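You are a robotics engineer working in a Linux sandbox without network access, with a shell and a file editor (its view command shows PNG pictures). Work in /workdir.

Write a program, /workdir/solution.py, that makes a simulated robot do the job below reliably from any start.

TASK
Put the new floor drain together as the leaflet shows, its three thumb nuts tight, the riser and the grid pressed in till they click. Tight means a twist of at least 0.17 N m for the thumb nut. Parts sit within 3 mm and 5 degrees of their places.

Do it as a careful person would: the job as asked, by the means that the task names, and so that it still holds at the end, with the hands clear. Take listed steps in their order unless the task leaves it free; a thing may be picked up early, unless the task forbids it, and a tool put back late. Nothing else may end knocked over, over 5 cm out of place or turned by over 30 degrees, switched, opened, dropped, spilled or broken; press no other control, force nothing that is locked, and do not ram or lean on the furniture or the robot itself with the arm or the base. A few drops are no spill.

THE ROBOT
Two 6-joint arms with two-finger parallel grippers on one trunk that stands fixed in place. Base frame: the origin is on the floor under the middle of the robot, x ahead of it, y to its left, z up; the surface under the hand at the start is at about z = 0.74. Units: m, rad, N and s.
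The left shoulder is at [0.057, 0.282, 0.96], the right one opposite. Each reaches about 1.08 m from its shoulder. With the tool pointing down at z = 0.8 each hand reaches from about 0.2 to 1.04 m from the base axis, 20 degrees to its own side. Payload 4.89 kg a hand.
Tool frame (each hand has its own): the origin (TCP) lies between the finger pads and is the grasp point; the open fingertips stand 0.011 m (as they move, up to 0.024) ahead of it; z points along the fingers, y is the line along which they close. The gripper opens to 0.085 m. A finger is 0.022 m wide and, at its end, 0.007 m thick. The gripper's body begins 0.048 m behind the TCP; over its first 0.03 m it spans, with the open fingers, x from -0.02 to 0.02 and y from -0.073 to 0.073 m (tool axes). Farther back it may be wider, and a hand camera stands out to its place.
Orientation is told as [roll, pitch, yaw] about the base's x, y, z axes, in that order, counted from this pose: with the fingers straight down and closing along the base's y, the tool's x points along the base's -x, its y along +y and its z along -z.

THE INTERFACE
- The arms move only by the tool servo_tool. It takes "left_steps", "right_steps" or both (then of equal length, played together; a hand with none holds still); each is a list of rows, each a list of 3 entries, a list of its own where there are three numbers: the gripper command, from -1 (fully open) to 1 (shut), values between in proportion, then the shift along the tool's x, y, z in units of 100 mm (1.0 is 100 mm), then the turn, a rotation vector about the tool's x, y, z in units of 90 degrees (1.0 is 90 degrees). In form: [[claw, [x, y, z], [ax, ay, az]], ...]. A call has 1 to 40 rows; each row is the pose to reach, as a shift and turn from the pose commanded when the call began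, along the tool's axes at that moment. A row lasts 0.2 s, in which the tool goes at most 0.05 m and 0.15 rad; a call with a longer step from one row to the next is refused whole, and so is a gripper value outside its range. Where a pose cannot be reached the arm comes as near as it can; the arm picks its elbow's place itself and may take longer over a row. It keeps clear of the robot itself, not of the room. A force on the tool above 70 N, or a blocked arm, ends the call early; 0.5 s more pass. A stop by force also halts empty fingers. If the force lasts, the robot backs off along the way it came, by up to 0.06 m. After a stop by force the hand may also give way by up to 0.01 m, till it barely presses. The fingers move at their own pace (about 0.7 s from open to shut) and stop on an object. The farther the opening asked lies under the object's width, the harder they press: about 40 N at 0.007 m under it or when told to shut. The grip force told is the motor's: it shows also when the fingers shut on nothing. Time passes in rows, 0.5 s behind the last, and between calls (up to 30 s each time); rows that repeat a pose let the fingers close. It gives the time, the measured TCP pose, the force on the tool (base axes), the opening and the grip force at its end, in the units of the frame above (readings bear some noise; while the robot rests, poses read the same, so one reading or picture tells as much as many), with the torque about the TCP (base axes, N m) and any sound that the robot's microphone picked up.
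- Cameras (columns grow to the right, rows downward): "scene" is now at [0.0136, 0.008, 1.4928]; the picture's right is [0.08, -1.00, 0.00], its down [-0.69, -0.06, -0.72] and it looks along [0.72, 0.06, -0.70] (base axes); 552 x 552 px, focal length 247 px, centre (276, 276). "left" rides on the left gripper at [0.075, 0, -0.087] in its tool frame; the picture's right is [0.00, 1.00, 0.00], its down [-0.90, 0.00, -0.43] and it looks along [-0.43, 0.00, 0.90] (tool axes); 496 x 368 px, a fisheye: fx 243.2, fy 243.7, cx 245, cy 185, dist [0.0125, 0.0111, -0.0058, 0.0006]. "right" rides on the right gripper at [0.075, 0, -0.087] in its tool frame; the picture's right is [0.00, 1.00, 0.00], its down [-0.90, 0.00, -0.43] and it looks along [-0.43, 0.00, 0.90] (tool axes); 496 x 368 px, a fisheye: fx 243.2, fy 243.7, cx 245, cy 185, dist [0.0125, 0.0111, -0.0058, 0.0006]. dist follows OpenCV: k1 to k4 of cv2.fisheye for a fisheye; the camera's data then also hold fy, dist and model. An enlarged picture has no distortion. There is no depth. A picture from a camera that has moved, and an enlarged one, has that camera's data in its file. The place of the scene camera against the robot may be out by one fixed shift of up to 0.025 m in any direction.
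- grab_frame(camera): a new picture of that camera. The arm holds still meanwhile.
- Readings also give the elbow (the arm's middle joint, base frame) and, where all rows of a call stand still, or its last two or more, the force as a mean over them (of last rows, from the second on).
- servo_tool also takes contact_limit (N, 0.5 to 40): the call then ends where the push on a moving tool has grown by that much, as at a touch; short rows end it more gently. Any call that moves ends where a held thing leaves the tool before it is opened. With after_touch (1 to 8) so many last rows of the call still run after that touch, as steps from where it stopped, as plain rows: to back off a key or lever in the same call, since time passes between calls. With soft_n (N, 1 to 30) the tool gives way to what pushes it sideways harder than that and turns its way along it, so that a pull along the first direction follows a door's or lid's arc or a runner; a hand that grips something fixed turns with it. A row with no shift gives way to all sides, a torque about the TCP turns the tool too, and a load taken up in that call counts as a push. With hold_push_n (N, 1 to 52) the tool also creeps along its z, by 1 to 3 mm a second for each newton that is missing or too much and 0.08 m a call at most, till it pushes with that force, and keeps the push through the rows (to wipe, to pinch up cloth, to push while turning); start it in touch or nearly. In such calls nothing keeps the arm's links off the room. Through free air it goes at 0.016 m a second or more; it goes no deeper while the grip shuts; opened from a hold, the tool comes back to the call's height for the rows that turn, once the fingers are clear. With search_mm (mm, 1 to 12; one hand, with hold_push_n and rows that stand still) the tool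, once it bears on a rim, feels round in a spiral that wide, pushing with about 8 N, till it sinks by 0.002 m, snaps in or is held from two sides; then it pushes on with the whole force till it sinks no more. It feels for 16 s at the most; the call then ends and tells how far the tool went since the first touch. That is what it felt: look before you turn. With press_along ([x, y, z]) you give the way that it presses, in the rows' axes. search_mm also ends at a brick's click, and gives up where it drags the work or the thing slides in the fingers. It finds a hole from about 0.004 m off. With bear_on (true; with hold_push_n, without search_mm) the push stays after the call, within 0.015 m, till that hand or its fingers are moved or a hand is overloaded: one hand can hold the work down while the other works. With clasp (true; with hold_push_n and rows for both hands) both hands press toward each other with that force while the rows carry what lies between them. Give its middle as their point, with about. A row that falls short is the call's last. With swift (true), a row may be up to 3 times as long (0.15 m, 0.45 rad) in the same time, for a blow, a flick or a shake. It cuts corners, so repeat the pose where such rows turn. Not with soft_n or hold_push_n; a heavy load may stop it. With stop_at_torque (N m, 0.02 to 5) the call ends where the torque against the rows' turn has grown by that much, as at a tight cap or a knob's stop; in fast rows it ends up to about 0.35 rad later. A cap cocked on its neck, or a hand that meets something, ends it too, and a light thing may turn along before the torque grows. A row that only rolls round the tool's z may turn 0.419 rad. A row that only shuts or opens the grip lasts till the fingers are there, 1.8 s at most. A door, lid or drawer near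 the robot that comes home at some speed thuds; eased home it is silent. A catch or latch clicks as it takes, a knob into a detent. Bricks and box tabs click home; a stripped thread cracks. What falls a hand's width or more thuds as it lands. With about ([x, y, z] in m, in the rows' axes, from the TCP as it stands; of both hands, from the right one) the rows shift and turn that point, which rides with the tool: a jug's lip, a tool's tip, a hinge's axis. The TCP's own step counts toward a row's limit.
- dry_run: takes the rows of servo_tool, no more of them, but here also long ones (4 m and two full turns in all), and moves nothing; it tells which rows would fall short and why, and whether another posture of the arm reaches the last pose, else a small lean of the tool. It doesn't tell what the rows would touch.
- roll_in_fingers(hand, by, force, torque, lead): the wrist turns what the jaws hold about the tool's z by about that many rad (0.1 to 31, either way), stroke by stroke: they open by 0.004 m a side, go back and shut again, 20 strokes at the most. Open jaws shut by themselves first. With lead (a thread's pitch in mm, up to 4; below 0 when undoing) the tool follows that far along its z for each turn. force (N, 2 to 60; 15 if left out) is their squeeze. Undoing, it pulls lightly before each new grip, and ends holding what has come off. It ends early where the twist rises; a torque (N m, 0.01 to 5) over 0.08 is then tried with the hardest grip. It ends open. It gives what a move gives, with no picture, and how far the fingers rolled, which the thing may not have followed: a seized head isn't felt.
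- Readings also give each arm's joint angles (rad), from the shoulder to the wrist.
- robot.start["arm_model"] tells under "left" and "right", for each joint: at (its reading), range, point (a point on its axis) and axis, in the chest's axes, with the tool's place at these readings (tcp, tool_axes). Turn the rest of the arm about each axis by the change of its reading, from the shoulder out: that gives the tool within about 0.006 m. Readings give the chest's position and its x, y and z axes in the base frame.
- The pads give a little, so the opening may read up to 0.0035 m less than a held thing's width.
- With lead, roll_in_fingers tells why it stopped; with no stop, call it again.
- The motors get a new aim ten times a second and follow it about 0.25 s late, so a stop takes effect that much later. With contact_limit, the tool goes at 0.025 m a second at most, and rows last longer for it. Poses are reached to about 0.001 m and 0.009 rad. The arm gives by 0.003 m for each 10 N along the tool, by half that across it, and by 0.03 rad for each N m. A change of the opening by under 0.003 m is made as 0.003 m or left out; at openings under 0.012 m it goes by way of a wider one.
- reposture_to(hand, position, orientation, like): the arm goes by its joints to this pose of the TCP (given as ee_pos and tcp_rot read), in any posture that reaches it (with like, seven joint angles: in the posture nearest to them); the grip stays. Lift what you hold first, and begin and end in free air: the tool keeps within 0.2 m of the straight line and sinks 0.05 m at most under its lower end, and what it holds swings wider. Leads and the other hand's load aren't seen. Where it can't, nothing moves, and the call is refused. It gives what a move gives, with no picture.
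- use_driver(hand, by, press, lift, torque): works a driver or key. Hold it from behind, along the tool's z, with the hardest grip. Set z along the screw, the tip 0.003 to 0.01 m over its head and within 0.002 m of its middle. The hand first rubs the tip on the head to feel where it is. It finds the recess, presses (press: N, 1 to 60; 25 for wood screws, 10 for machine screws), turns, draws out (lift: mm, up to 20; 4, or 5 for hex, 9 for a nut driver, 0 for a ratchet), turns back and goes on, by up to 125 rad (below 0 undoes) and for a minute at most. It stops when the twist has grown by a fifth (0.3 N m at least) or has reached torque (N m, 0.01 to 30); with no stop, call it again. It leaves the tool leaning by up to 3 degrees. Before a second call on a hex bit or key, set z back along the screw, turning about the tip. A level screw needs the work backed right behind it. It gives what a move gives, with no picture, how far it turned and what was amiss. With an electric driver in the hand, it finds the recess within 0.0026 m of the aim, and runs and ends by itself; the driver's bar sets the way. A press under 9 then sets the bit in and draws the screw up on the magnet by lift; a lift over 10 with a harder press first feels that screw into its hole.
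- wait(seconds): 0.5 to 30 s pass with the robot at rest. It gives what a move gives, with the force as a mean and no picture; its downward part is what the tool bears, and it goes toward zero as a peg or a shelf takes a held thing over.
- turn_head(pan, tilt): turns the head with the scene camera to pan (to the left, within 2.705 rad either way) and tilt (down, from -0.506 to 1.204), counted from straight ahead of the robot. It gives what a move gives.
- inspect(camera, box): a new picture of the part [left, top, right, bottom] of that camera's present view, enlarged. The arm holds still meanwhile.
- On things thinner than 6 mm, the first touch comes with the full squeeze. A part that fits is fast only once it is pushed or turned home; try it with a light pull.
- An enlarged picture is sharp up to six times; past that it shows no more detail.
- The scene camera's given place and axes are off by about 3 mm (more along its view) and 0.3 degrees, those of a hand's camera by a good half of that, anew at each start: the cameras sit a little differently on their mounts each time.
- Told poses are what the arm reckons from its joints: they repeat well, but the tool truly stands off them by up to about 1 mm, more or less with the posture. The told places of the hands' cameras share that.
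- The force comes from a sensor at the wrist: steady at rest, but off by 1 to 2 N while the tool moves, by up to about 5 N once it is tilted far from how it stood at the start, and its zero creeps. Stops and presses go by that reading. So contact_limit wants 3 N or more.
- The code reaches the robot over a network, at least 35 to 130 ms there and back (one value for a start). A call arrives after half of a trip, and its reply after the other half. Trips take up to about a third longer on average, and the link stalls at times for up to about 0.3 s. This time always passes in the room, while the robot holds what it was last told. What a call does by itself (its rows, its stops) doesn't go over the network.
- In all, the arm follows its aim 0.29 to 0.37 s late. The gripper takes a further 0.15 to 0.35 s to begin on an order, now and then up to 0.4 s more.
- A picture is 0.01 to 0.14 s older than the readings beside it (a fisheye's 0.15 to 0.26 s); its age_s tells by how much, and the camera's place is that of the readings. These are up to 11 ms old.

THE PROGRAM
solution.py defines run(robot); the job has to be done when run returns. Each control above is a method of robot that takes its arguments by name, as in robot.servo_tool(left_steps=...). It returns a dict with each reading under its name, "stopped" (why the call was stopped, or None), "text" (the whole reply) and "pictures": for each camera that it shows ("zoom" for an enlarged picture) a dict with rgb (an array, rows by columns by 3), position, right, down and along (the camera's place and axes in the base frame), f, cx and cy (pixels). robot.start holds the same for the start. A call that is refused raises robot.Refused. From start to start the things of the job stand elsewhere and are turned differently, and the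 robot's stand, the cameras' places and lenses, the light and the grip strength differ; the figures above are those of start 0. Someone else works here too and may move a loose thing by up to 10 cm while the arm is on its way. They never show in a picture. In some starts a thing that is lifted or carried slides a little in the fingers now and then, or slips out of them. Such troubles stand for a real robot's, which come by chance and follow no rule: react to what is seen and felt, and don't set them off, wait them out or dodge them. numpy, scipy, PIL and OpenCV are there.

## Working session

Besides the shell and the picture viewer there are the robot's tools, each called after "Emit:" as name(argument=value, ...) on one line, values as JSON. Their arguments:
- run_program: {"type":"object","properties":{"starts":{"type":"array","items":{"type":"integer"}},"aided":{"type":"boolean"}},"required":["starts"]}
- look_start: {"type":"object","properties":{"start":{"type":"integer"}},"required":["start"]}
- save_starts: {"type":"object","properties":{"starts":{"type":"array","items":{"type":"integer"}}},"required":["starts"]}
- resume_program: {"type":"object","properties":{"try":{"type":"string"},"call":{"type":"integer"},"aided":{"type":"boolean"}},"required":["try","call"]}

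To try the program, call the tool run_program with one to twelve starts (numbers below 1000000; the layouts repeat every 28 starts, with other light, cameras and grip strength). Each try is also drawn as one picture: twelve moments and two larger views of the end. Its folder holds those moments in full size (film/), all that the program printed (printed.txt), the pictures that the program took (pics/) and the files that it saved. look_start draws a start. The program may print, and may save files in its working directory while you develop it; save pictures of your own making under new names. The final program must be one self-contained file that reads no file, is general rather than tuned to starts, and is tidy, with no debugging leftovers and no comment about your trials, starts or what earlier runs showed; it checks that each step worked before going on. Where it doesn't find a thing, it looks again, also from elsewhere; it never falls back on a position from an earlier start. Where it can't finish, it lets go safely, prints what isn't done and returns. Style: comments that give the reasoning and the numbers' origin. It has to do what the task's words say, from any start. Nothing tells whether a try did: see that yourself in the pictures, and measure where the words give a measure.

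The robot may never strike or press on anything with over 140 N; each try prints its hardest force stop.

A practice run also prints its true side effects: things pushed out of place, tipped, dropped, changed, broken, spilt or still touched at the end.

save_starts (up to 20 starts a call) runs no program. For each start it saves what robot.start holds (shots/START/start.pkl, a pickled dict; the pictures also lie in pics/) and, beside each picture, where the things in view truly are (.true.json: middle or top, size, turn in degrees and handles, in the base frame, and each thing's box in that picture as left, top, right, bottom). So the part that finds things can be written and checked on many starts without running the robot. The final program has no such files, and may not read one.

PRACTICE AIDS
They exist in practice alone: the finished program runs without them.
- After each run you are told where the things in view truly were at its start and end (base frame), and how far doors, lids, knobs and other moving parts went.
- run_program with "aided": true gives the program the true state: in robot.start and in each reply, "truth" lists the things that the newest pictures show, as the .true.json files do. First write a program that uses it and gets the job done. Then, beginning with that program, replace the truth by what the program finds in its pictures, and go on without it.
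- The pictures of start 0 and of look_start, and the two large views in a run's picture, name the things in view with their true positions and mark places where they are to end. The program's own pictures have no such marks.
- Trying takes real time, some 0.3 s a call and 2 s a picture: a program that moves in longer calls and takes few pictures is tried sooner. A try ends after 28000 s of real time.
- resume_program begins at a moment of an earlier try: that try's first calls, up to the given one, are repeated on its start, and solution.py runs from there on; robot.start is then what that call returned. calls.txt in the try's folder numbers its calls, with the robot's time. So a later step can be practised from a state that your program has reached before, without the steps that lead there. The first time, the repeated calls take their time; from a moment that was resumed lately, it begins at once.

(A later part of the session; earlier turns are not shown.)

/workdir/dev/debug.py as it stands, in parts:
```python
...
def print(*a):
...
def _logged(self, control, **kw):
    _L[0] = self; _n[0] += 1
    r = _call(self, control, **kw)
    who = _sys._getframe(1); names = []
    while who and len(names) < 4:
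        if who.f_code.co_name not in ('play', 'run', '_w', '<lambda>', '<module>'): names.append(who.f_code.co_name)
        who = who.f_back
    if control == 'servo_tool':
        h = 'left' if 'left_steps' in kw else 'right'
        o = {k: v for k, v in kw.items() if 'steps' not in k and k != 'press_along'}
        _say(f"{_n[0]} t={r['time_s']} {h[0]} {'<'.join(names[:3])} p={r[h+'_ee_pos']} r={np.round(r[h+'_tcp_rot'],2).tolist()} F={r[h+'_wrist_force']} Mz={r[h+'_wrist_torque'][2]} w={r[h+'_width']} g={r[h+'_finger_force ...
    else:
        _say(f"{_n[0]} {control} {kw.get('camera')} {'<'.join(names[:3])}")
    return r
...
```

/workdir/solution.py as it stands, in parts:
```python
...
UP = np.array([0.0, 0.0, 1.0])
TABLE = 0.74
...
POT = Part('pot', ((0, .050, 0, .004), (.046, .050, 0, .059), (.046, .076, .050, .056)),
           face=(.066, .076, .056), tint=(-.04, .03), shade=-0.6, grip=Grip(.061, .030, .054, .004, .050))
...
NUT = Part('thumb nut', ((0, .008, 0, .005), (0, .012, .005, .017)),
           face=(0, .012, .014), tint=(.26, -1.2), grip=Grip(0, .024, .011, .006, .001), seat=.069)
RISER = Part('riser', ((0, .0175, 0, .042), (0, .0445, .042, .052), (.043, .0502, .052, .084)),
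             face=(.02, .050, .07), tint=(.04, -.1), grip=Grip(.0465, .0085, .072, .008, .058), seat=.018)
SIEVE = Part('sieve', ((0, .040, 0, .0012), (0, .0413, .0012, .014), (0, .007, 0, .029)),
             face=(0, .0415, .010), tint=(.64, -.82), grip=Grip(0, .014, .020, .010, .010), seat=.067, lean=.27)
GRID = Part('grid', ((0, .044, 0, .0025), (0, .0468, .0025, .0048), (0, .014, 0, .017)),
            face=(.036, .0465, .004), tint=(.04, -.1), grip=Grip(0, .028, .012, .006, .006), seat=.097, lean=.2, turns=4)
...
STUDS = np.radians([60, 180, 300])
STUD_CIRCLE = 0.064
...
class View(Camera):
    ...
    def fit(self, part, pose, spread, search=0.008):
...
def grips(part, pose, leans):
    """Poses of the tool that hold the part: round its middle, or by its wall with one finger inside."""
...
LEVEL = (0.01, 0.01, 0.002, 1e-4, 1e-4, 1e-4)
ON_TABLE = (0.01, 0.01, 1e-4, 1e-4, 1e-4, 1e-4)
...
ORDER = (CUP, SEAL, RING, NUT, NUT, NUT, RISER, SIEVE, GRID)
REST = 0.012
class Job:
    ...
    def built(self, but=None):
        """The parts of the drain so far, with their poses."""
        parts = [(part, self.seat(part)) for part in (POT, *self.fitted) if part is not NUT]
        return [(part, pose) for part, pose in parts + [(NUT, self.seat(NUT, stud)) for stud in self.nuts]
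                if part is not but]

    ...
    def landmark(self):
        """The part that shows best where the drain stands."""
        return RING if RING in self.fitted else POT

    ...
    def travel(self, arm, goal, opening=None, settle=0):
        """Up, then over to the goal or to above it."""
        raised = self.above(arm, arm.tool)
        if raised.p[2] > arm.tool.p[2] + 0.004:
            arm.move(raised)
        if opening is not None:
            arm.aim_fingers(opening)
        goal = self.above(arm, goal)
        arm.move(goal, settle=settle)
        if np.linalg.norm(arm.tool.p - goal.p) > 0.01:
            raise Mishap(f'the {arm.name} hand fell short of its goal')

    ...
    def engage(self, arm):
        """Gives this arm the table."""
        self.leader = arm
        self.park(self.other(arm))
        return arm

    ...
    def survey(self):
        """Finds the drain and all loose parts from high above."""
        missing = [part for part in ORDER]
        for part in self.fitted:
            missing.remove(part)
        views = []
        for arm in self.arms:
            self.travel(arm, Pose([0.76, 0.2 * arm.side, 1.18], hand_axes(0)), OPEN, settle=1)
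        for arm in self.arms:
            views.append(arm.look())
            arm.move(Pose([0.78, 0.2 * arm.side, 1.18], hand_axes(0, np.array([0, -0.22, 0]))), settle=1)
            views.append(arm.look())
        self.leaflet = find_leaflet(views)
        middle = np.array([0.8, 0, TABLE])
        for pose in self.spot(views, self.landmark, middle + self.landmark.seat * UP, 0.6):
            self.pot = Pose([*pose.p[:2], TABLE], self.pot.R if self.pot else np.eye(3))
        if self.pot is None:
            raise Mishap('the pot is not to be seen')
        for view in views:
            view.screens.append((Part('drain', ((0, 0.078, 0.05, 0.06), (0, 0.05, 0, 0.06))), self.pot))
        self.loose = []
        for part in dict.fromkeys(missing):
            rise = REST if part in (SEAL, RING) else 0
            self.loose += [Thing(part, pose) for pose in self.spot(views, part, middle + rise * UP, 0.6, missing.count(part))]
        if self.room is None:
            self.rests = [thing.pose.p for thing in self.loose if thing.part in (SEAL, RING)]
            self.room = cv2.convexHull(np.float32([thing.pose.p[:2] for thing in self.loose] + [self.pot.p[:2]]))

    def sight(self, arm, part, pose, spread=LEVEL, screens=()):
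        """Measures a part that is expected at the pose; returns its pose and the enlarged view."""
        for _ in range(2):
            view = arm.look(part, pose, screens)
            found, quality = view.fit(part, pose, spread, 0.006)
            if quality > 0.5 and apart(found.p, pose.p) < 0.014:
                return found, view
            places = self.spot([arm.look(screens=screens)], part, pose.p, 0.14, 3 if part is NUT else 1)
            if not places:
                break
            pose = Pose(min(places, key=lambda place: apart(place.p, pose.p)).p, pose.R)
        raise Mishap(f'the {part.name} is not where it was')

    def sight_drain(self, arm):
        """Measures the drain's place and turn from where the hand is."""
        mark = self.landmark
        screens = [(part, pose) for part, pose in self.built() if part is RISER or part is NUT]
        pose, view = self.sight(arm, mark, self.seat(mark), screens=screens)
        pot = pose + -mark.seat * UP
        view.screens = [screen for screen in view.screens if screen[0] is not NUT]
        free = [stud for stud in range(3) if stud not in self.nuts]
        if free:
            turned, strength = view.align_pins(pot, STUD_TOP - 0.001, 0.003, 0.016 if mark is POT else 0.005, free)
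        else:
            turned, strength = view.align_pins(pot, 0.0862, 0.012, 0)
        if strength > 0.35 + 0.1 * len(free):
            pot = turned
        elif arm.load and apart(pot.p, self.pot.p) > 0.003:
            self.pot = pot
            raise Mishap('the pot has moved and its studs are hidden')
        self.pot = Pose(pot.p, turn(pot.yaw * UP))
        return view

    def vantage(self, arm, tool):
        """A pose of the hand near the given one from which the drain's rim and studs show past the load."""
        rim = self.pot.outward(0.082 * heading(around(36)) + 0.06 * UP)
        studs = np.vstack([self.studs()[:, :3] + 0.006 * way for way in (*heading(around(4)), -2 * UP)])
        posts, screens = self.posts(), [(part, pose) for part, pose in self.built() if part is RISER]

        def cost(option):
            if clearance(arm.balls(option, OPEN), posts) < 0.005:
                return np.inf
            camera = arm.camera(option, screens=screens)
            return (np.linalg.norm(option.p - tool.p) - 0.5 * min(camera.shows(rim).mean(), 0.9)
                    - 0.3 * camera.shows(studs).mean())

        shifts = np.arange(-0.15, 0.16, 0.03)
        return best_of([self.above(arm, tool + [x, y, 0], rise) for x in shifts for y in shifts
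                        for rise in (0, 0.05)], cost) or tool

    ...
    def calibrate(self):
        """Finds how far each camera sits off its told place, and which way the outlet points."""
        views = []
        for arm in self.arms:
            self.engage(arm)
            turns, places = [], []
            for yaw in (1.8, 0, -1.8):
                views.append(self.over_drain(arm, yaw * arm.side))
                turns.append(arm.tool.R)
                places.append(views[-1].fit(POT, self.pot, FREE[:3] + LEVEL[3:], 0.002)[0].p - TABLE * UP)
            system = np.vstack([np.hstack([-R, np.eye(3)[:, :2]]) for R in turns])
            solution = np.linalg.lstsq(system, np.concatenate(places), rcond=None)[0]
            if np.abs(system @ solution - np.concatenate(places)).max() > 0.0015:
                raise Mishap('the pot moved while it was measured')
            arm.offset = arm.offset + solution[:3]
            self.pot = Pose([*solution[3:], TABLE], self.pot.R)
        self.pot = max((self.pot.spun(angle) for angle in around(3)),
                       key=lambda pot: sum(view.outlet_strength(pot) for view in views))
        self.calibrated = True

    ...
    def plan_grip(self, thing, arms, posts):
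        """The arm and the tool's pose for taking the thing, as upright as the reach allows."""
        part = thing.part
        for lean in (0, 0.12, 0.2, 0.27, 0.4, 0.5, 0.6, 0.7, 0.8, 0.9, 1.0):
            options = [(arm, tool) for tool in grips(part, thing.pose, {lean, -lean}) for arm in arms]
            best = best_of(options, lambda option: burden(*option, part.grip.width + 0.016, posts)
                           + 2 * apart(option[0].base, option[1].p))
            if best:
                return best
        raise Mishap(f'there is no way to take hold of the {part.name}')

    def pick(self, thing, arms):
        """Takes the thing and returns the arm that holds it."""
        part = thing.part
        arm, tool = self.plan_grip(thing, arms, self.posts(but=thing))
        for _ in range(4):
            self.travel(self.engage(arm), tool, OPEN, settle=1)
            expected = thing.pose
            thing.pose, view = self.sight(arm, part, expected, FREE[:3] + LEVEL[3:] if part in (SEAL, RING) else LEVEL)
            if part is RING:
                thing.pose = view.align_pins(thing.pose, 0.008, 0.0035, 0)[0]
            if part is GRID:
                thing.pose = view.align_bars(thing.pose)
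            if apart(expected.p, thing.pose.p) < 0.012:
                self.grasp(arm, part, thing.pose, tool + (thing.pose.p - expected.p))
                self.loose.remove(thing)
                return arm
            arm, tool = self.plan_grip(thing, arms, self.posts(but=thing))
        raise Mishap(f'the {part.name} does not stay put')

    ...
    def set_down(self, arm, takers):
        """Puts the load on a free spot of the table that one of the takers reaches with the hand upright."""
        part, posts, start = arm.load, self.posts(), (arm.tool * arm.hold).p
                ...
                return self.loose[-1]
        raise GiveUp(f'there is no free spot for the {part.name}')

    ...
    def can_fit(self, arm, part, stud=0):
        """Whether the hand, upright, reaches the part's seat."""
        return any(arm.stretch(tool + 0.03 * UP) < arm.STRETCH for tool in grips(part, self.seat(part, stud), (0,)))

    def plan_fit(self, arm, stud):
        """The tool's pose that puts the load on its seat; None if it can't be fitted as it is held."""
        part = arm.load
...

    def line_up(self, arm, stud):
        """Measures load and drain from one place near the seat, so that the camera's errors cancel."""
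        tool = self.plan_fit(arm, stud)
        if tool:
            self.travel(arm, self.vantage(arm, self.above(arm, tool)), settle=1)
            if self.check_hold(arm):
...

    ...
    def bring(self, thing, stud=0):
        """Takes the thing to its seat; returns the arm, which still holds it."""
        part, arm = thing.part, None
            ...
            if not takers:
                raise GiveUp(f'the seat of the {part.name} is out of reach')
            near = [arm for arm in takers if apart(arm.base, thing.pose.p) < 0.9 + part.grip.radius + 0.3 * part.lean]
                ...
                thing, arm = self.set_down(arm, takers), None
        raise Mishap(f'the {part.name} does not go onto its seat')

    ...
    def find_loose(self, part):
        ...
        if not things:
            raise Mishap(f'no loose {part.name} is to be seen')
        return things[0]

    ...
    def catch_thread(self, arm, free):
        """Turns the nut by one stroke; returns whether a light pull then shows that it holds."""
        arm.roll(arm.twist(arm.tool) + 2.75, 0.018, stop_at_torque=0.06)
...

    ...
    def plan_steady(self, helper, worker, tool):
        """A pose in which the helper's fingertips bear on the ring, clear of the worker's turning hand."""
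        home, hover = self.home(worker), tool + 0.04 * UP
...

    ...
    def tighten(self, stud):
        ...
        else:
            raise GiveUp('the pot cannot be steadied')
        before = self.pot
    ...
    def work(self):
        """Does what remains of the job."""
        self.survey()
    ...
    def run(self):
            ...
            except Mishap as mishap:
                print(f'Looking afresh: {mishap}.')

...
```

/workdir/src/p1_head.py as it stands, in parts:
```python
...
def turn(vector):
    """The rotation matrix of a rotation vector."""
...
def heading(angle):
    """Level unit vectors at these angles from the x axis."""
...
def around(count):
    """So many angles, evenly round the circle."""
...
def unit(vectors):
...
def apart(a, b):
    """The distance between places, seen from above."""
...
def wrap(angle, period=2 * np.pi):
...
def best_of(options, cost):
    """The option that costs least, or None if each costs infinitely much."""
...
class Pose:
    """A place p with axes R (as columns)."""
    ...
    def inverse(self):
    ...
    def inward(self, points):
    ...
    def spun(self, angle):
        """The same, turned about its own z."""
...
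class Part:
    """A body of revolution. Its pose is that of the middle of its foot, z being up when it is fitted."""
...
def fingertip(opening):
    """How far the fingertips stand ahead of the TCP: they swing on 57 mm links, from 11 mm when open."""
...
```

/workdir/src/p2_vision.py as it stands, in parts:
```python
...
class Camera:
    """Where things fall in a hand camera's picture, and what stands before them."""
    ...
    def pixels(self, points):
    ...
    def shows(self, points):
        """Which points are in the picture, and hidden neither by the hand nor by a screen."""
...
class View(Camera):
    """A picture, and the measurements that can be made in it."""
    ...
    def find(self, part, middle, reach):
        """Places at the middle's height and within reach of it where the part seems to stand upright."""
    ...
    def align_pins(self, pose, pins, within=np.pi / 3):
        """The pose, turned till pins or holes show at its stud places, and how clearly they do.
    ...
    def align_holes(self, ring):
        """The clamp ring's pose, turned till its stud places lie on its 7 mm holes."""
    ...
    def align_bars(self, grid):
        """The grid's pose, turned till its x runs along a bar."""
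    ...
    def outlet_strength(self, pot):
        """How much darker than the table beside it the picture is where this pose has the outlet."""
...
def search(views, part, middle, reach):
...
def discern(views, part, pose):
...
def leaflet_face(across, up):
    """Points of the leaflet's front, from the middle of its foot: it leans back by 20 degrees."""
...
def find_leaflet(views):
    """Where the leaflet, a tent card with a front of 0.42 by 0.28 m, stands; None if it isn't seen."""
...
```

```bash
cd /workdir
cat > src/p3_arm.py <<'E'


# ---------------------------------------------------------------- The arms

class Mishap(Exception):
    """A step went wrong; it is begun again after a fresh look."""


@dataclass(eq=False)
class Thing:
    """A part that isn't fitted yet."""
    part: Part
    pose: Pose
    sure: bool = True  # False once it may have fallen or toppled, till it is measured again


HAND_DOWN = np.diag([-1.0, 1.0, -1.0])
OPEN = 0.085
STRETCH = 0.808  # shoulder to wrist, 9 mm short of the straight arm in arm_model
TWIST = 2.75     # how far the hand is turned to either side of the arm's plane, inside the joint's range


def hand_axes(yaw, lean=np.zeros(3)):
    """Fingers down, turned by yaw about the vertical, then leant by a level rotation vector."""
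    return turn(lean) @ turn(yaw * UP) @ HAND_DOWN


class Link:
    """Calls the robot's controls, keeps the latest readings and counts the clicks that were heard."""

    def __init__(self, robot):
        self.robot, self.readings, self.clicks = robot, dict(robot.start), 0

    def __call__(self, control, **arguments):
        try:
            reply = getattr(self.robot, control)(**arguments)
        except self.robot.Refused as refusal:
            raise Mishap(f'{control} was refused: {refusal}') from None
        self.readings.update(reply)
        self.clicks += any(word in str(reply.get('heard')) for word in ('snap', 'click'))
        return reply


class Arm:
    """One arm with its gripper and camera. The link lengths in here are those of arm_model."""

    def __init__(self, link, name, side):
        self.link, self.name, self.side = link, name, side
        self.base = np.array([0.06, 0.42 * side, 0.96])  # on the first joint's axis, at the second's height
        self.claw = -1.0
        self.load = self.grip = self.hold = None  # the thing in the fingers, how it's held, its pose in the tool
        self.lens = link.readings['pictures'][name]
        axes = np.transpose([self.lens[axis] for axis in ('right', 'down', 'along')])
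        self.mount = self.tool.inverse() * Pose(self.lens['position'], axes)
        self.offset = np.zeros(3)  # how far the camera sits off its told place, in the tool's axes
        self.white = None

    def read(self, what):
        return np.array(self.link.readings[f'{self.name}_{what}'])

    @property
    def tool(self):
        return Pose(self.read('ee_pos'), Rotation.from_euler('xyz', self.read('tcp_rot')).as_matrix() @ HAND_DOWN)

    @property
    def opening(self):
        return float(self.read('width'))

    def wrist(self, tool):
        """The azimuth of the arm's plane and the middle of the first wrist joint."""
        way = tool.p - 0.2422 * tool.z - self.base
        azimuth = np.arctan2(way[1], way[0]) + self.side * np.arcsin(min(0.134 / np.hypot(*way[:2]), 1))
        return azimuth, self.base + way - 0.0998 * unit(np.cross(tool.z, heading(azimuth + np.pi / 2)))

    def stretch(self, tool):
        azimuth, joint = self.wrist(tool)
        return np.hypot((joint - self.base) @ heading(azimuth), joint[2] - self.base[2])

    def within_reach(self, tool):
        """The pose, drawn toward the robot till the arm reaches it."""
        while self.stretch(tool) > STRETCH and apart(tool.p, self.base) > 0.5:
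            tool += -0.003 * heading(self.wrist(tool)[0])
        return tool

    def bearing(self, tool):
        """The tool's yaw, within half a turn of the arm's azimuth, and its lean."""
        lean = np.cross(-UP, tool.z)
        lean *= tool.slant / max(np.linalg.norm(lean), 1e-9)
        azimuth = self.wrist(tool)[0]
        return azimuth + wrap(Pose(tool.p, turn(-lean) @ tool.R @ HAND_DOWN).yaw - azimuth), lean

    def twist(self, tool):
        return self.bearing(tool)[0] - self.wrist(tool)[0]

    def upright(self, place, twist=0.0):
        """The tool's pose at the place with the fingers down and the wrist at this twist."""
        return Pose(place, hand_axes(self.wrist(Pose(place, HAND_DOWN))[0] + twist))

    def between(self, start, goal, shares):
        """Poses on the straight way to the goal; the hand turns the way round that the wrist allows."""
        (yaw, lean), (goal_yaw, goal_lean) = self.bearing(start), self.bearing(goal)
        return [Pose(start.p + share * (goal.p - start.p),
                     hand_axes(yaw + share * (goal_yaw - yaw), lean + share * (goal_lean - lean))) for share in shares]

    def balls(self, tool, opening):
        """Balls (x, y, z, radius) that fill hand, camera and wrist; the first 16 are the fingers."""
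        tip, half = fingertip(opening), opening / 2
        fingers = [(x * (0.011 - r), y * (half + r), tip - back, r) for x in (1, -1) for y in (1, -1)
                   for back, r in ((0.0035, 0.0035), (0.012, 0.0045), (0.024, 0.0075))]
        fingers += [(0, y * (half + r), tip - back, r) for y in (1, -1) for back, r in ((0.0035, 0.0035), (0.034, 0.009))]
        hand = np.array([*fingers,
                         *[(0, y * (half + 0.014), tip - 0.05, 0.018) for y in (1, -1)],
                         *[(0, y * (0.032 + half / 2), -0.064, 0.022) for y in (1, -1)],
                         (0.075, 0, -0.087, 0.026), (0.05, 0, -0.11, 0.022),
                         (0, 0, -0.085, 0.041), (0, 0, -0.14, 0.044), (0, 0, -0.19, 0.052), (0, 0, -0.25, 0.057)])
        hand[:, :3] = tool.outward(hand[:, :3])
        azimuth, joint = self.wrist(tool)
        outer = self.side * heading(azimuth + np.pi / 2)
        return np.vstack([hand, *([*(joint + shift * outer), 0.057] for shift in (0, 0.065, 0.13))])

    def undersides(self, tool):
        """Level discs (x, y, z, radius) beneath hand and load."""
        discs = self.balls(tool, self.grip.width if self.load else 0.04)
        discs[:, 2] -= discs[:, 3]
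        if self.load:
            x, y, _, radius, bottom = bounds(self.load.part, tool * self.hold)
            discs = np.vstack([discs, [x, y, bottom, radius]])
        return discs

    def row(self, step=Pose((0, 0, 0))):
        return [self.claw, (step.p * 10).tolist(), (Rotation.from_matrix(step.R).as_rotvec() * 2 / np.pi).tolist()]

    def play(self, rows, **options):
        """Runs rows of servo_tool, and checks that the load is still there."""
        reply = self.link('servo_tool', **{f'{self.name}_steps': rows}, **options)
        if self.load:
            thing = self.load
            thing.pose = self.tool * self.hold
            if self.opening < self.grip.width - 0.005:  # the pads give by 3.5 mm at most
                thing.sure, self.load = False, None
                raise Mishap(f'the {thing.part.name} slipped out of the fingers')
        return reply

    def aim_fingers(self, opening):
        """Sets the opening that the fingers take with the next move."""
        self.claw = float(np.clip(1 - 2 * opening / OPEN, -1, 1))

    def set_fingers(self, opening):
        self.aim_fingers(opening)
        self.play([self.row()])

    def release(self):
        """Lets the load go, by no more than the fingers have room for inside the drain."""
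        thing, self.load = self.load, None
        self.set_fingers(self.grip.width + (0.005 if thing.part is CUP else 0.009))

    def move(self, goal, touch=None, settle=0, pace=0.045):
        """Goes straight to the goal, then rests for so many rows; with touch (N) it goes slowly and stops there."""
        for _ in range(5):
            here = self.tool
            (yaw, lean), (goal_yaw, goal_lean) = self.bearing(here), self.bearing(goal)
            angle = abs(goal_yaw - yaw) + np.linalg.norm(goal_lean - lean)
            count = int(max(np.linalg.norm(goal.p - here.p) / pace, angle / 0.14)) + 1
            # 21 rows stay under half a turn, past which a rotation vector would wrap round.
            rows = [self.row(here.inverse() * pose)
                    for pose in self.between(here, goal, np.arange(1, min(count, 21) + 1) / count)]
            stopped = self.play(rows + rows[-1:] * settle, **({'contact_limit': touch} if touch else {}))['stopped']
            if stopped and not touch:
                raise Mishap(f'the {self.name} hand was stopped: {stopped}')
            if stopped or count <= 21:
                break
        if not touch and np.linalg.norm(self.tool.p - goal.p) > 0.01:
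            raise Mishap(f'the {self.name} hand fell short of its goal')

    def roll(self, angle, opening, **options):
        """Sets the fingers, then turns about the tool's z; forward it follows the studs' 1 mm thread."""
        self.aim_fingers(opening)
        count = int(abs(angle) / 0.41) + 1
        return self.play([[self.claw, [0, 0, max(a, 0) / (2 * np.pi) * 0.01], [0, 0, a * 2 / np.pi]]
                          for a in np.linspace(0, angle, count + 1).tolist()], **options)

    def push_down(self, force, **options):
        self.play([self.row()] * 5, hold_push_n=force, press_along=(-UP @ self.tool.R).tolist(), **options)

    def camera(self, tool, screens=()):
        """What the camera would have in view from this pose of the tool."""
        held = [(self.load.part, tool * self.hold)] if self.load else []
        return Camera(self.lens, tool * self.mount + tool.R @ self.offset, tool, self.opening, [*screens, *held])

    def look(self, part=None, pose=None, screens=(), margin=0.014):
        """A picture: the whole view, or enlarged round a part at a pose."""
        if part is None:
            picture = self.link('grab_frame', camera=self.name)['pictures'][self.name]
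        else:
            rim = (part.radius + margin) * heading(around(24))
            u, v = self.camera(self.tool).pixels(pose.outward(np.vstack([rim, rim + part.height * UP])))
            rows, columns = self.lens['rgb'].shape[:2]
            box = [int(np.clip(u.min(), 0, columns - 40)), int(np.clip(v.min(), 0, rows - 40)),
                   int(np.clip(u.max(), 40, columns)), int(np.clip(v.max(), 40, rows))]
            picture = self.link('inspect', camera=self.name, box=box)['pictures']['zoom']
        if self.white is None:  # the first picture is taken high over the table, which fills its middle
            self.white = np.median(picture['rgb'][60:200, 120:380], (0, 1))
        held = [(self.load.part, self.load.pose)] if self.load and part is not self.load.part else []
        return View(picture, self.white, self.offset, self.tool, self.opening, [*screens, *held])
E
cat > src/p4_table.py <<'E'


# ---------------------------------------------------------------- Room for the hands

def bounds(part, pose):
    """The upright cylinder round a part: x, y, top, radius, bottom."""
    rims, middle = part.rims(pose), part.middle(pose)
    return (*middle[:2], rims[:, 2].max(), apart(rims, middle).max(), rims[:, 2].min())


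def posts_of(placed):
    """Parts with their poses as posts that stand on the table: x, y, top, radius."""
    return np.reshape([bounds(part, pose)[:4] for part, pose in placed], (-1, 4))


def tubes_of(placed):
    """Parts with their poses as tubes: place, axis, inner and outer radius, low, high."""
    return np.reshape([(*pose.p, *pose.z, *tube) for part, pose in placed for tube in part.tubes], (-1, 10))


def clearance(balls, tubes):
    """The least gap between balls and tubes."""
    way = balls[:, None, :3] - tubes[:, :3]
    along = np.sum(way * tubes[:, 3:6], -1)
    out = np.sqrt(np.maximum(np.sum(way ** 2, -1) - along ** 2, 0))
    inner, outer, low, high = tubes[:, 6:].T
    return np.min(np.hypot(out - out.clip(inner, outer), along - along.clip(low, high)) - balls[:, 3:], initial=1.0)


def headroom(discs, posts, margin=0.012):
    """How far each set of level discs has to rise to pass over the posts."""
    near = apart(discs[..., None, :], posts) < discs[..., 3:] + posts[:, 3] + margin
    return np.max((posts[:, 2] + margin - discs[..., 2:3]) * near, axis=(-1, -2), initial=0)


LEANS = (0, 0.12, 0.2, 0.28, 0.4, 0.5, 0.6, 0.7, 0.8, 0.9, 1.0, 1.1, 1.3, 1.6, 1.9, 2.05, 2.2)
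MOST_SLANT = 1.12  # slanted farther, the wrist comes down to the table


def ways_to_hold(part, pose, grip, leans=LEANS):
    """Poses of the tool for a grip, each with its lean against the part's axis."""
    leans = sorted({sign * lean for lean in leans if lean <= grip.lean for sign in (1, -1)})
    tip = fingertip(grip.width)
    for angle, hand, lean in product(around(24), (1, -1) if grip.radius else (1,), leans):
        axes = hand_axes(angle + hand * np.pi / 2, lean * heading(angle))
        end = grip.radius * heading(angle) + grip.height * UP + grip.sink * axes[:, 2]
        if abs(lean) < np.pi / 2:  # leaning, a corner of the 22 mm wide finger comes lowest
            end[2] = max(end[2], grip.floor + 0.011 * abs(np.sin(lean)))
        tool = pose * Pose(end - tip * axes[:, 2], axes)
        if tool.slant < MOST_SLANT:
            corner = tool.p[2] + tip * tool.z[2] - 0.011 * abs(tool.x[2]) - (grip.width / 2 + 0.015) * abs(tool.y[2])
            if corner > TABLE - 0.01:
                yield tool + max(TABLE + 0.0007 - corner, 0) * UP, abs(lean)


def burden(arm, tool, opening, tubes, twist=0.0):
    """How unwelcome a pose of the hand is; infinite if it is out of reach or something is in the way.

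    The weights put an upright hand first, then room round it, then a bent arm and the wanted twist.
    """
    stretch = max(arm.stretch(tool), arm.stretch(tool + 0.03 * UP))
    if stretch > STRETCH or tool.slant > MOST_SLANT or abs(arm.twist(tool)) > TWIST:
        return np.inf
    balls = arm.balls(tool, opening)
    heights = balls[:, 2] - balls[:, 3] - TABLE
    gap = min(clearance(balls, tubes), heights[16:].min())
    if gap < 0.0005 or heights.min() < 0:
        return np.inf
    return (6 * tool.slant + 0.03 / min(gap + 0.003, 0.028) + 20 * max(stretch - 0.78, 0)
            + 0.2 * abs(arm.twist(tool) - twist))
E
cat > src/p5_job.py <<'E'


# ---------------------------------------------------------------- The job

class Job:
    def __init__(self, robot):
        self.link = Link(robot)
        self.arms = [Arm(self.link, 'left', 1), Arm(self.link, 'right', -1)]
        self.leader = self.arms[0]  # the arm that went over the table last
        self.pot = None
        self.leaflet = None
        self.loose = []
        self.rests = []
        self.room = None            # the outline round all that lay on the table: surely table
        self.surveys = 0
        self.calibrated = False
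        self.fitted = []
        self.lifts = [None] * 3     # for each stud, how far its nut stands above the seat
        self.tight = []
        self.clicked = []
        self.first_sight = None     # where the held nut was seen, in the tool's frame, as it was gripped

    # ---- What stands where

    def seat(self, part, stud=0):
        return self.pot * Pose(part.seat * UP + (STUD_CIRCLE * heading(STUDS[stud]) if part is NUT else 0))

    def studs(self):
        """The studs, and the nuts that are on them, with their poses."""
        seats = [self.seat(NUT, stud) for stud in range(3)]
        return ([(STUD, seat + -NUT.seat * UP) for seat in seats]
                + [(NUT, seat + lift * UP) for seat, lift in zip(seats, self.lifts) if lift is not None])

    def drain(self):
        """The parts of the drain so far, with their poses."""
        return [*((part, self.seat(part)) for part in (POT, *self.fitted) if part is not NUT),
                (OUTLET, self.pot * OUTLET_PLACE), *self.studs()]

    def lying(self, but=None):
        """The loose parts that no hand holds, with their poses."""
        return [(thing.part, thing.pose) for thing in self.loose if thing not in (but, *(arm.load for arm in self.arms))]

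    def rods(self):
        """The leaflet as level rods, 3 cm apart, just behind its front."""
        if self.leaflet is None:
            return []
        return [(ROD, self.leaflet * Pose(point + [0.005, 0, 0], turn(np.array([np.pi / 2, 0, 0]))))
                for point in leaflet_face(0, np.arange(0.02, 0.3, 0.03))]

    def posts(self):
        """All that stands on the table, the leaflet aside."""
        return posts_of([*(self.drain() if self.pot else []), *self.lying(), *self.rests])

    def skyline(self):
        """A height that clears the posts. A part that fell may lie on top of the drain, on its edge."""
        least = 0.095 if all(thing.sure for thing in self.loose) else 0.15
        return np.max(self.posts()[:, 2], initial=TABLE + least)

    @property
    def landmark(self):
        """The part that shows best where the drain stands."""
        return RING if RING in self.fitted else POT

    # ---- Moving about

    def other(self, arm):
        return self.arms[arm is self.arms[0]]

    def nearest_arm(self, place):
        return min(self.arms, key=lambda arm: apart(arm.base, place))

    def above(self, arm, tool, extra=0.0):
        """The pose, raised till hand and load are 1 cm over the skyline."""
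        return arm.within_reach(tool + max(self.skyline() + 0.01 + extra - arm.undersides(tool)[:, 2].min(), 0) * UP)

    def travel(self, arm, goal, opening=None, settle=0):
        """Up, then over to the goal or to above it."""
        raised = self.above(arm, arm.tool)
        if raised.p[2] > arm.tool.p[2] + 0.004:
            arm.move(raised)
        if opening is not None:
            arm.aim_fingers(opening)
        arm.move(self.above(arm, goal), settle=settle)

    def carry(self, arm, goal, settle=0):
        """Takes the load to the goal or to above it, low and round things, so that it can't fall far."""
        posts, steps = self.posts(), np.arange(33)
        tools = [tool + (TABLE + 0.02 - arm.undersides(tool)[:, 2].min()) * UP
                 for tool in arm.between(arm.tool, goal, steps / 32)]
        discs = np.array([arm.undersides(tool) for tool in tools])
        way = goal.p - arm.tool.p
        sideways = heading(np.arctan2(way[1], way[0]) + np.pi / 2)

        def plan(corner, detour):
            """The way that bends aside at one step: its cost, its poses and the rise that each stretch needs."""
            shifts = np.interp(steps, (0, corner, 32), (0, detour, 0))[:, None] * sideways
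            path = discs + np.pad(shifts, ((0, 0), (0, 1)))[:, None]
            rises = headroom(path, posts)
            rises[-1] = max(rises[-1], goal.p[2] - tools[-1].p[2])
            lengths = apart(path[1:, -1], path[:-1, -1])
            # It isn't worth coming down for less than 5 cm of the way.
            rises = grey_closing(np.maximum(rises[1:], rises[:-1]), 1 + 2 * int(min(0.025 / (lengths.mean() + 1e-6), 31)))
            # A nut that fell into the pot could not be got out again.
            risk = 1 + 25 * rises + 30 * (apart(path[1:, -1], self.pot.p) < 0.055) * (arm.load.part is NUT)
            bend = tools[corner] + shifts[corner]
            astray = detour and (not self.in_room(path[corner, -1]) or arm.stretch(bend) > STRETCH)
            return np.inf if astray else lengths @ risk + 0.1 * abs(detour), shifts, rises, corner * bool(detour)

        _, shifts, rises, corner = min((plan(corner, 0.03 * detour) for corner in (8, 16, 24) for detour in range(-7, 8)),
                                       key=lambda route: route[0])
        for _, stretch in groupby(steps[:-1], lambda step: (rises[step] > 0.008, step < corner)):
            stretch = list(stretch)
            for step in (stretch[0], stretch[-1] + 1):
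                tool = arm.within_reach(tools[step] + shifts[step] + rises[stretch].max() * UP)
                if step == 32 or np.linalg.norm(tool.p - arm.tool.p) > 0.003:
                    arm.move(tool, settle=settle * (step == 32))

    def in_room(self, place):
        return cv2.pointPolygonTest(self.room, (float(place[0]), float(place[1])), False) > 0

    def home(self, arm):
        """Where an arm waits, out of the other's way."""
        return Pose([0.55, 0.42 * arm.side, 1.0], hand_axes(0))

    def park(self, arm):
        if np.linalg.norm(arm.tool.p - self.home(arm).p) > 0.02:
            self.travel(arm, self.home(arm), OPEN)

    def engage(self, arm):
        """Gives this arm the table."""
        self.park(self.other(arm))
        self.leader = arm
        return arm

    def hover(self, arm, place, twist=0.0):
        """Takes the empty hand to where its camera looks down on the place from about 25 cm."""
        tool = arm.upright(np.array([*place[:2], TABLE + 0.17]), twist)
        tool, rods = self.above(arm, tool + 0.02 * tool.x, 0.04), tubes_of(self.rods())
        while clearance(arm.balls(tool, OPEN), rods) < 0.015:
            tool += -0.01 * self.leaflet.x
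        self.travel(arm, tool, OPEN, settle=1)

    # ---- Looking

    def spot(self, views, part, middle, reach):
        """The places where the part stands upright in whole views, the best fit first."""
        fits = [fit([view], part, place, ON_TABLE, 0.01) for view in views for place in view.find(part, middle, reach)]
        found = []
        for pose, quality in sorted(fits, key=lambda result: -result[1]):
            behind, aside, _ = self.leaflet.inward(pose.p) if self.leaflet else (0, 0, 0)
            printed = behind > 0 and abs(aside) < 0.3  # the leaflet has pictures of all the parts
            if quality > GOOD_FIT and not printed and all(apart(pose.p, other.p) > 0.02 for other in found):
                found.append(pose)
        return found

    def survey(self):
        """Finds the drain, and the parts whose places aren't known, from high above; each time from elsewhere."""
        aside = (0.2, 0.14, 0.3)[self.surveys % 3]
        self.surveys += 1
        views = []
        for arm in self.arms:
            self.travel(arm, Pose([0.76, aside * arm.side, 1.18], hand_axes(0)), OPEN, settle=1)
        for arm in self.arms:  # the second picture looks farther ahead, to the leaflet
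            views.append(arm.look())
            arm.move(Pose([0.78, aside * arm.side, 1.18], hand_axes(0, np.array([0, -0.22, 0]))), settle=1)
            views.append(arm.look())
        self.leaflet = self.leaflet or find_leaflet(views)
        middle = np.array([0.8, 0, TABLE])
        for pose in self.spot(views, self.landmark, middle + self.landmark.seat * UP, 0.6)[:1]:
            if self.pot is None or apart(pose.p, self.pot.p) > 0.006:
                self.pot = Pose([*pose.p[:2], TABLE], self.pot.R if self.pot else np.eye(3))
        if self.pot is None:
            raise Mishap('the pot is not to be seen')
        block = Part('drain', ((0, 0.05, 0, 0.05), (0, 0.078, 0.05, 0.092 if NUT in self.fitted else 0.06)))
        for view in views:
            view.screens = [(block, self.pot)]
        for part in dict.fromkeys(ORDER):
            if self.missing(part):
                known = [pose for other, pose in self.lying() if other is part]
                poses = self.spot(views, part, middle + REST.height * UP * (part in (SEAL, RING)), 0.6)
                poses = [pose for pose in poses if all(apart(pose.p, other.p) > 0.02 for other in known)]
                self.loose += [Thing(part, pose, self.room is None) for pose in poses[:self.missing(part)]]
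        if self.room is None:
            self.rests = [(REST, Pose([*pose.p[:2], TABLE])) for part, pose in self.lying() if part in (SEAL, RING)]
            self.room = cv2.convexHull(np.float32([thing.pose.p[:2] for thing in self.loose] + [self.pot.p[:2]]))
        for part in ORDER[len(self.fitted):][:1]:  # the part that is due may have fallen, and lie any way up
            if self.missing(part):
                for view in views:
                    view.screens = [*self.drain(), *self.lying(), *self.rods()]
                self.loose += [Thing(part, pose, False) for pose in search(views, part, middle, 0.5)[:1]]

    def missing(self, part):
        return ORDER.count(part) - self.fitted.count(part) - sum(thing.part is part for thing in self.loose)

    def locate(self, thing):
        """Measures a thing that may lie any way up, from three sides."""
        part, middle = thing.part, thing.part.middle(thing.pose)
        arm, views = self.engage(self.nearest_arm(middle)), []
        for twist in (1.7, 0, -1.7):
            self.hover(arm, middle, twist * arm.side)
            views.append(arm.look(part, Pose(middle - part.height / 2 * UP), [*self.drain(), *self.lying(thing)], 0.045))
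        pose, quality = discern(views, part, thing.pose)
        if quality < GOOD_FIT:
            self.loose.remove(thing)
            raise Mishap(f'the {part.name} is not where it was last seen')
        thing.pose, thing.sure = pose, True

    def sight(self, arm, part, pose, spread, screens):
        """Measures a part that is expected at the pose, or was shifted from there.

        Returns its pose and the enlarged view, or twice None.
        """
        for _ in range(2):
            view = arm.look(part, pose, screens)
            found, quality = fit([view], part, pose, spread, 0.006)
            if quality > GOOD_FIT and apart(found.p, pose.p) < 0.014:
                return found, view
            others = [other for kind, other in screens if kind is part]
            places = [place for place in self.spot([arm.look()], part, pose.p, 0.14)
                      if all(apart(place.p, other.p) > 0.02 for other in others)]
            if not places:
                break
            pose = Pose(min(places[:1 + 2 * (part is NUT)], key=lambda place: apart(place.p, pose.p)).p, pose.R)
        return None, None

    def sight_drain(self, arm):
        """Measures the drain's place and turn from where the hand is; returns the view."""
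        mark = self.landmark
        screens = [(part, pose) for part, pose in self.drain() if part in (RISER, NUT)] + self.lying()
        pose, view = self.sight(arm, mark, self.seat(mark), LEVEL, screens)
        if pose is None:
            raise Mishap('the pot is not where it was')
        view.screens = [screen for screen in view.screens if screen[0] is not NUT or (arm.load and screen[1] is arm.load.pose)]
        bare = [(stud, 0.074, 0.003, 0.016 if mark is POT else 0.005) for stud, lift in zip(STUDS, self.lifts) if lift is None]
        nuts = [(stud, NUT.seat + lift + NUT.height, NUT.radius, 0) for stud, lift in zip(STUDS, self.lifts) if lift is not None]
        pot = pose + -mark.seat * UP
        turned, strength = view.align_pins(pot, bare + nuts)
        if bare and nuts:  # the nuts show from afar, but a bare stud tells the turn more finely
            turned = view.align_pins(turned, bare, 0.06)[0]
        moved = apart(pot.p, self.pot.p)
        self.pot = Pose(pot.p, turn((turned if strength > 0.6 else pot).yaw * UP))
        if strength <= 0.6 and arm.load and moved > 0.003:
            raise Mishap('the pot has moved and its studs are hidden')
        return view

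    def over_drain(self, arm, twist=0.0):
        """Takes the empty hand over the drain and measures it; returns the view."""
        self.hover(arm, self.pot.p, twist)
        return self.sight_drain(arm)

    def find_outlet(self, views):
        """The studs give the pot's turn but for a third of the circle; the outlet settles which."""
        self.pot = max((self.pot.spun(angle) for angle in around(3)),
                       key=lambda pot: sum(view.outlet_strength(pot) for view in views))

    def calibrate(self):
        """Finds how far each camera sits off its told place: that error turns with the hand, the pot doesn't."""
        views = []
        for arm in self.arms:
            self.engage(arm)
            turns, places = [], []
            for twist in (1.8, 0, -1.8):
                views.append(self.over_drain(arm, twist * arm.side))
                turns.append(arm.tool.R)
                places.append(fit(views[-1:], POT, self.pot, ANY_HEIGHT, 0.002)[0].p - TABLE * UP)
            system = np.vstack([np.hstack([-R, np.eye(3)[:, :2]]) for R in turns])
            solution = np.linalg.lstsq(system, np.concatenate(places), rcond=None)[0]
            if np.abs(system @ solution - np.concatenate(places)).max() > 0.0015:
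                raise Mishap('the pot moved while it was measured')
            arm.offset = arm.offset + solution[:3]
            self.pot = Pose([*solution[3:], TABLE], self.pot.R)
        self.find_outlet(views)
        self.calibrated = True

    # ---- Picking up and putting down

    def plan_grip(self, thing, takers, obstacles):
        """The arm, the grip and the tool's pose for taking the thing.

        Best is a hold with which one of the takers can fit it at once; next, one in which it can be
        stood upright on the table to be taken again.
        """
        part, tubes = thing.part, tubes_of(obstacles)
        own, rests = tubes_of([(part, thing.pose)]), [tubes_of([rest]) for rest in self.rests]

        def cost(option):
            arm, grip, tool, lean = option
            opening = min(grip.width + 0.016, OPEN)
            total = burden(arm, tool, opening, tubes, 2.6 * (part is NUT))  # a nut needs the wrist wound back
            if total == np.inf:
                return total
            balls = arm.balls(tool, opening)
            swept = np.vstack([balls - [*(back * tool.z), 0] for back in (0, 0.015, 0.03)])
            if clearance(swept, own) < 0.0005 or clearance(swept, tubes) < 0 or arm.stretch(tool + -0.03 * tool.z) > STRETCH:
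                return np.inf
            direct = arm in takers and grip is part.grips[0] and lean <= part.lean
            stands = np.min(thing.pose.inward(balls[16:-3, :3])[:, 2] - balls[16:-3, 3]) > 0.002 and lean < MOST_SLANT
            return (total + 2 * apart(arm.base, tool.p) + 4 * lean ** 2 + 5 * (not direct) + 4 * (not stands)
                    + 6 * sum(clearance(balls, rest) < 0.003 for rest in rests))

        best = best_of([(arm, grip, *way) for grip in part.grips for way in ways_to_hold(part, thing.pose, grip)
                        for arm in self.arms], cost)
        if best is None:
            thing.sure = False
            raise Mishap(f'there is no way to take hold of the {part.name}')
        return best[:3]

    def pick(self, thing, takers):
        """Takes the thing and returns the arm that holds it."""
        part = thing.part
        for _ in range(4):
            others = [*self.drain(), *self.lying(thing)]
            arm, grip, tool = self.plan_grip(thing, takers, others + self.rods())
            self.travel(self.engage(arm), tool + -0.03 * tool.z, OPEN, settle=1)
            expected = thing.pose
            pose, view = self.sight(arm, part, expected, ANY_HEIGHT if part in (SEAL, RING) else LEVEL, others)
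            if pose is None:
                thing.sure = False
                raise Mishap(f'the {part.name} is not where it was')
            thing.pose = view.align_holes(pose) if part is RING else view.align_bars(pose) if part is GRID else pose
            if apart(expected.p, pose.p) < 0.012:
                tool += pose.p - expected.p
                self.grasp(arm, thing, grip, tool + max(TABLE + 0.0007 - arm.balls(tool, grip.width)[:16, 2].min() + 0.0035, 0) * UP)
                return arm
        raise Mishap(f'the {part.name} does not stay put')

    def grasp(self, arm, thing, grip, tool):
        """Goes in along the fingers and shuts them on the thing."""
        thing.sure = False
        arm.aim_fingers(grip.width + 0.016)
        arm.move(arm.within_reach(tool + -0.03 * tool.z))
        arm.move(tool, touch=5)
        if np.linalg.norm(arm.tool.p - tool.p) > 0.002:
            raise Mishap(f'the fingers met something on their way to the {thing.part.name}')
        arm.set_fingers(0)
        if not -0.004 < arm.opening - grip.width < 0.005:
            raise Mishap(f'the fingers missed the {thing.part.name}')
        # The fingers centre the thing along y; along x and z it stays where it was.
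        arm.load, arm.grip, arm.hold = thing, grip, tool.inverse() * thing.pose + arm.tool.inward(tool.p) * [1, 0, 1]
        thing.pose, thing.sure = arm.tool * arm.hold, True
        if thing.part is NUT:
            self.first_sight = self.sight_load(arm, ON_TABLE)[0]

    def sight_load(self, arm, spread):
        """The load's pose in the tool's frame as the camera sees it, and the quality of that fit."""
        part, pose = arm.load.part, arm.load.pose
        view = arm.look(part, pose)
        pose, quality = fit([view], part, pose, spread, 0.005)
        return arm.tool.inverse() * (view.align_holes(pose) if part is RING else pose), quality

    def check_hold(self, arm):
        """Measures how the load sits in the fingers; returns whether it can be fitted like that."""
        part = arm.load.part
        if part is NUT:
            # The fingers hide much of a nut, which biases its fit; the change since the grip is free of that.
            hold, quality = self.sight_load(arm, ON_TABLE)
            print('slide', (hold.p - self.first_sight.p) * 1e3, round(quality, 2))
            return np.linalg.norm(hold.p - self.first_sight.p) < 0.0012
        hold, quality = self.sight_load(arm, IN_HAND)
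        if quality > 0.4:
            arm.hold, arm.load.pose = hold, arm.tool * hold
        return quality > 0.4

    def set_down(self, arm, takers):
        """Puts the load on a free spot that one of the takers reaches, as upright as the hand can hold it."""
        thing, posts = arm.load, self.posts()
        part, tubes = thing.part, tubes_of([*self.drain(), *self.lying(), *self.rods(), *self.rests])
        spots = []
        for x, y in product(np.arange(0.5, 1.0, 0.02), np.arange(-0.5, 0.5, 0.02)):
            place = np.array([x, y, TABLE])
            gap = np.min(apart(posts, place) - posts[:, 3]) - part.radius
            # An upright hand reaches 0.918 m from its base; 0.87 leaves room for a grip on the far side.
            if gap > 0.015 and self.in_room(place) and min(apart(taker.base, place) for taker in takers) < 0.87:
                spots.append((apart(place, thing.pose.p) - 6 * min(gap, 0.06), place))
        spots = [place for _, place in sorted(spots, key=lambda spot: spot[0])[:120:3]]
        lean = arm.bearing(arm.hold.inverse())[1]
        for share, place in product((0, 0.15, 0.3, 0.45, 0.6, 0.75, 1), spots):
            pose = Pose((0, 0, 0), turn(-share * lean))
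            pose += -np.array([*part.middle(pose)[:2], bounds(part, pose)[4]])
            tool = best_of([Pose(place, turn(angle * UP)) * pose * arm.hold.inverse() for angle in around(24)],
                           lambda tool: burden(arm, tool, arm.grip.width + 0.01, tubes))
            if tool:
                self.carry(arm, tool)
                arm.move(tool + -0.004 * UP, touch=4)
                arm.release()
                thing.sure = share == 0 and arm.hold.slant < 0.3
                if share == 0:
                    thing.pose = Pose(place)
                arm.move(arm.within_reach(arm.tool + -0.03 * arm.tool.z))
                return
        raise Mishap(f'there is no free spot for the {part.name}')

    def draw_drain_near(self):
        """Slides the drain, no farther than needed, to where both hands reach its middle and one each stud."""
        studs = np.array([self.seat(NUT, stud).p for stud in range(3)])

        def shortfall(shift):
            return (sum(max(apart(arm.base, self.pot.p + shift) - 0.895, 0) for arm in self.arms)
                    + sum(max(min(apart(arm.base, stud) for arm in self.arms) - 0.895, 0) for stud in studs + shift))

        def cost(shift):
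            path = body + np.linspace(0.1, 1, 10)[:, None, None] * [*shift, 0]
            gap = np.min(apart(path[..., None, :], posts) - path[..., 3:] - posts[:, 3], initial=1.0)
            return np.inf if gap < 0.006 else np.linalg.norm(shift) + 8 * shortfall(shift) + 2 * max(0.025 - gap, 0)

        if shortfall(0) < 0.008:
            return
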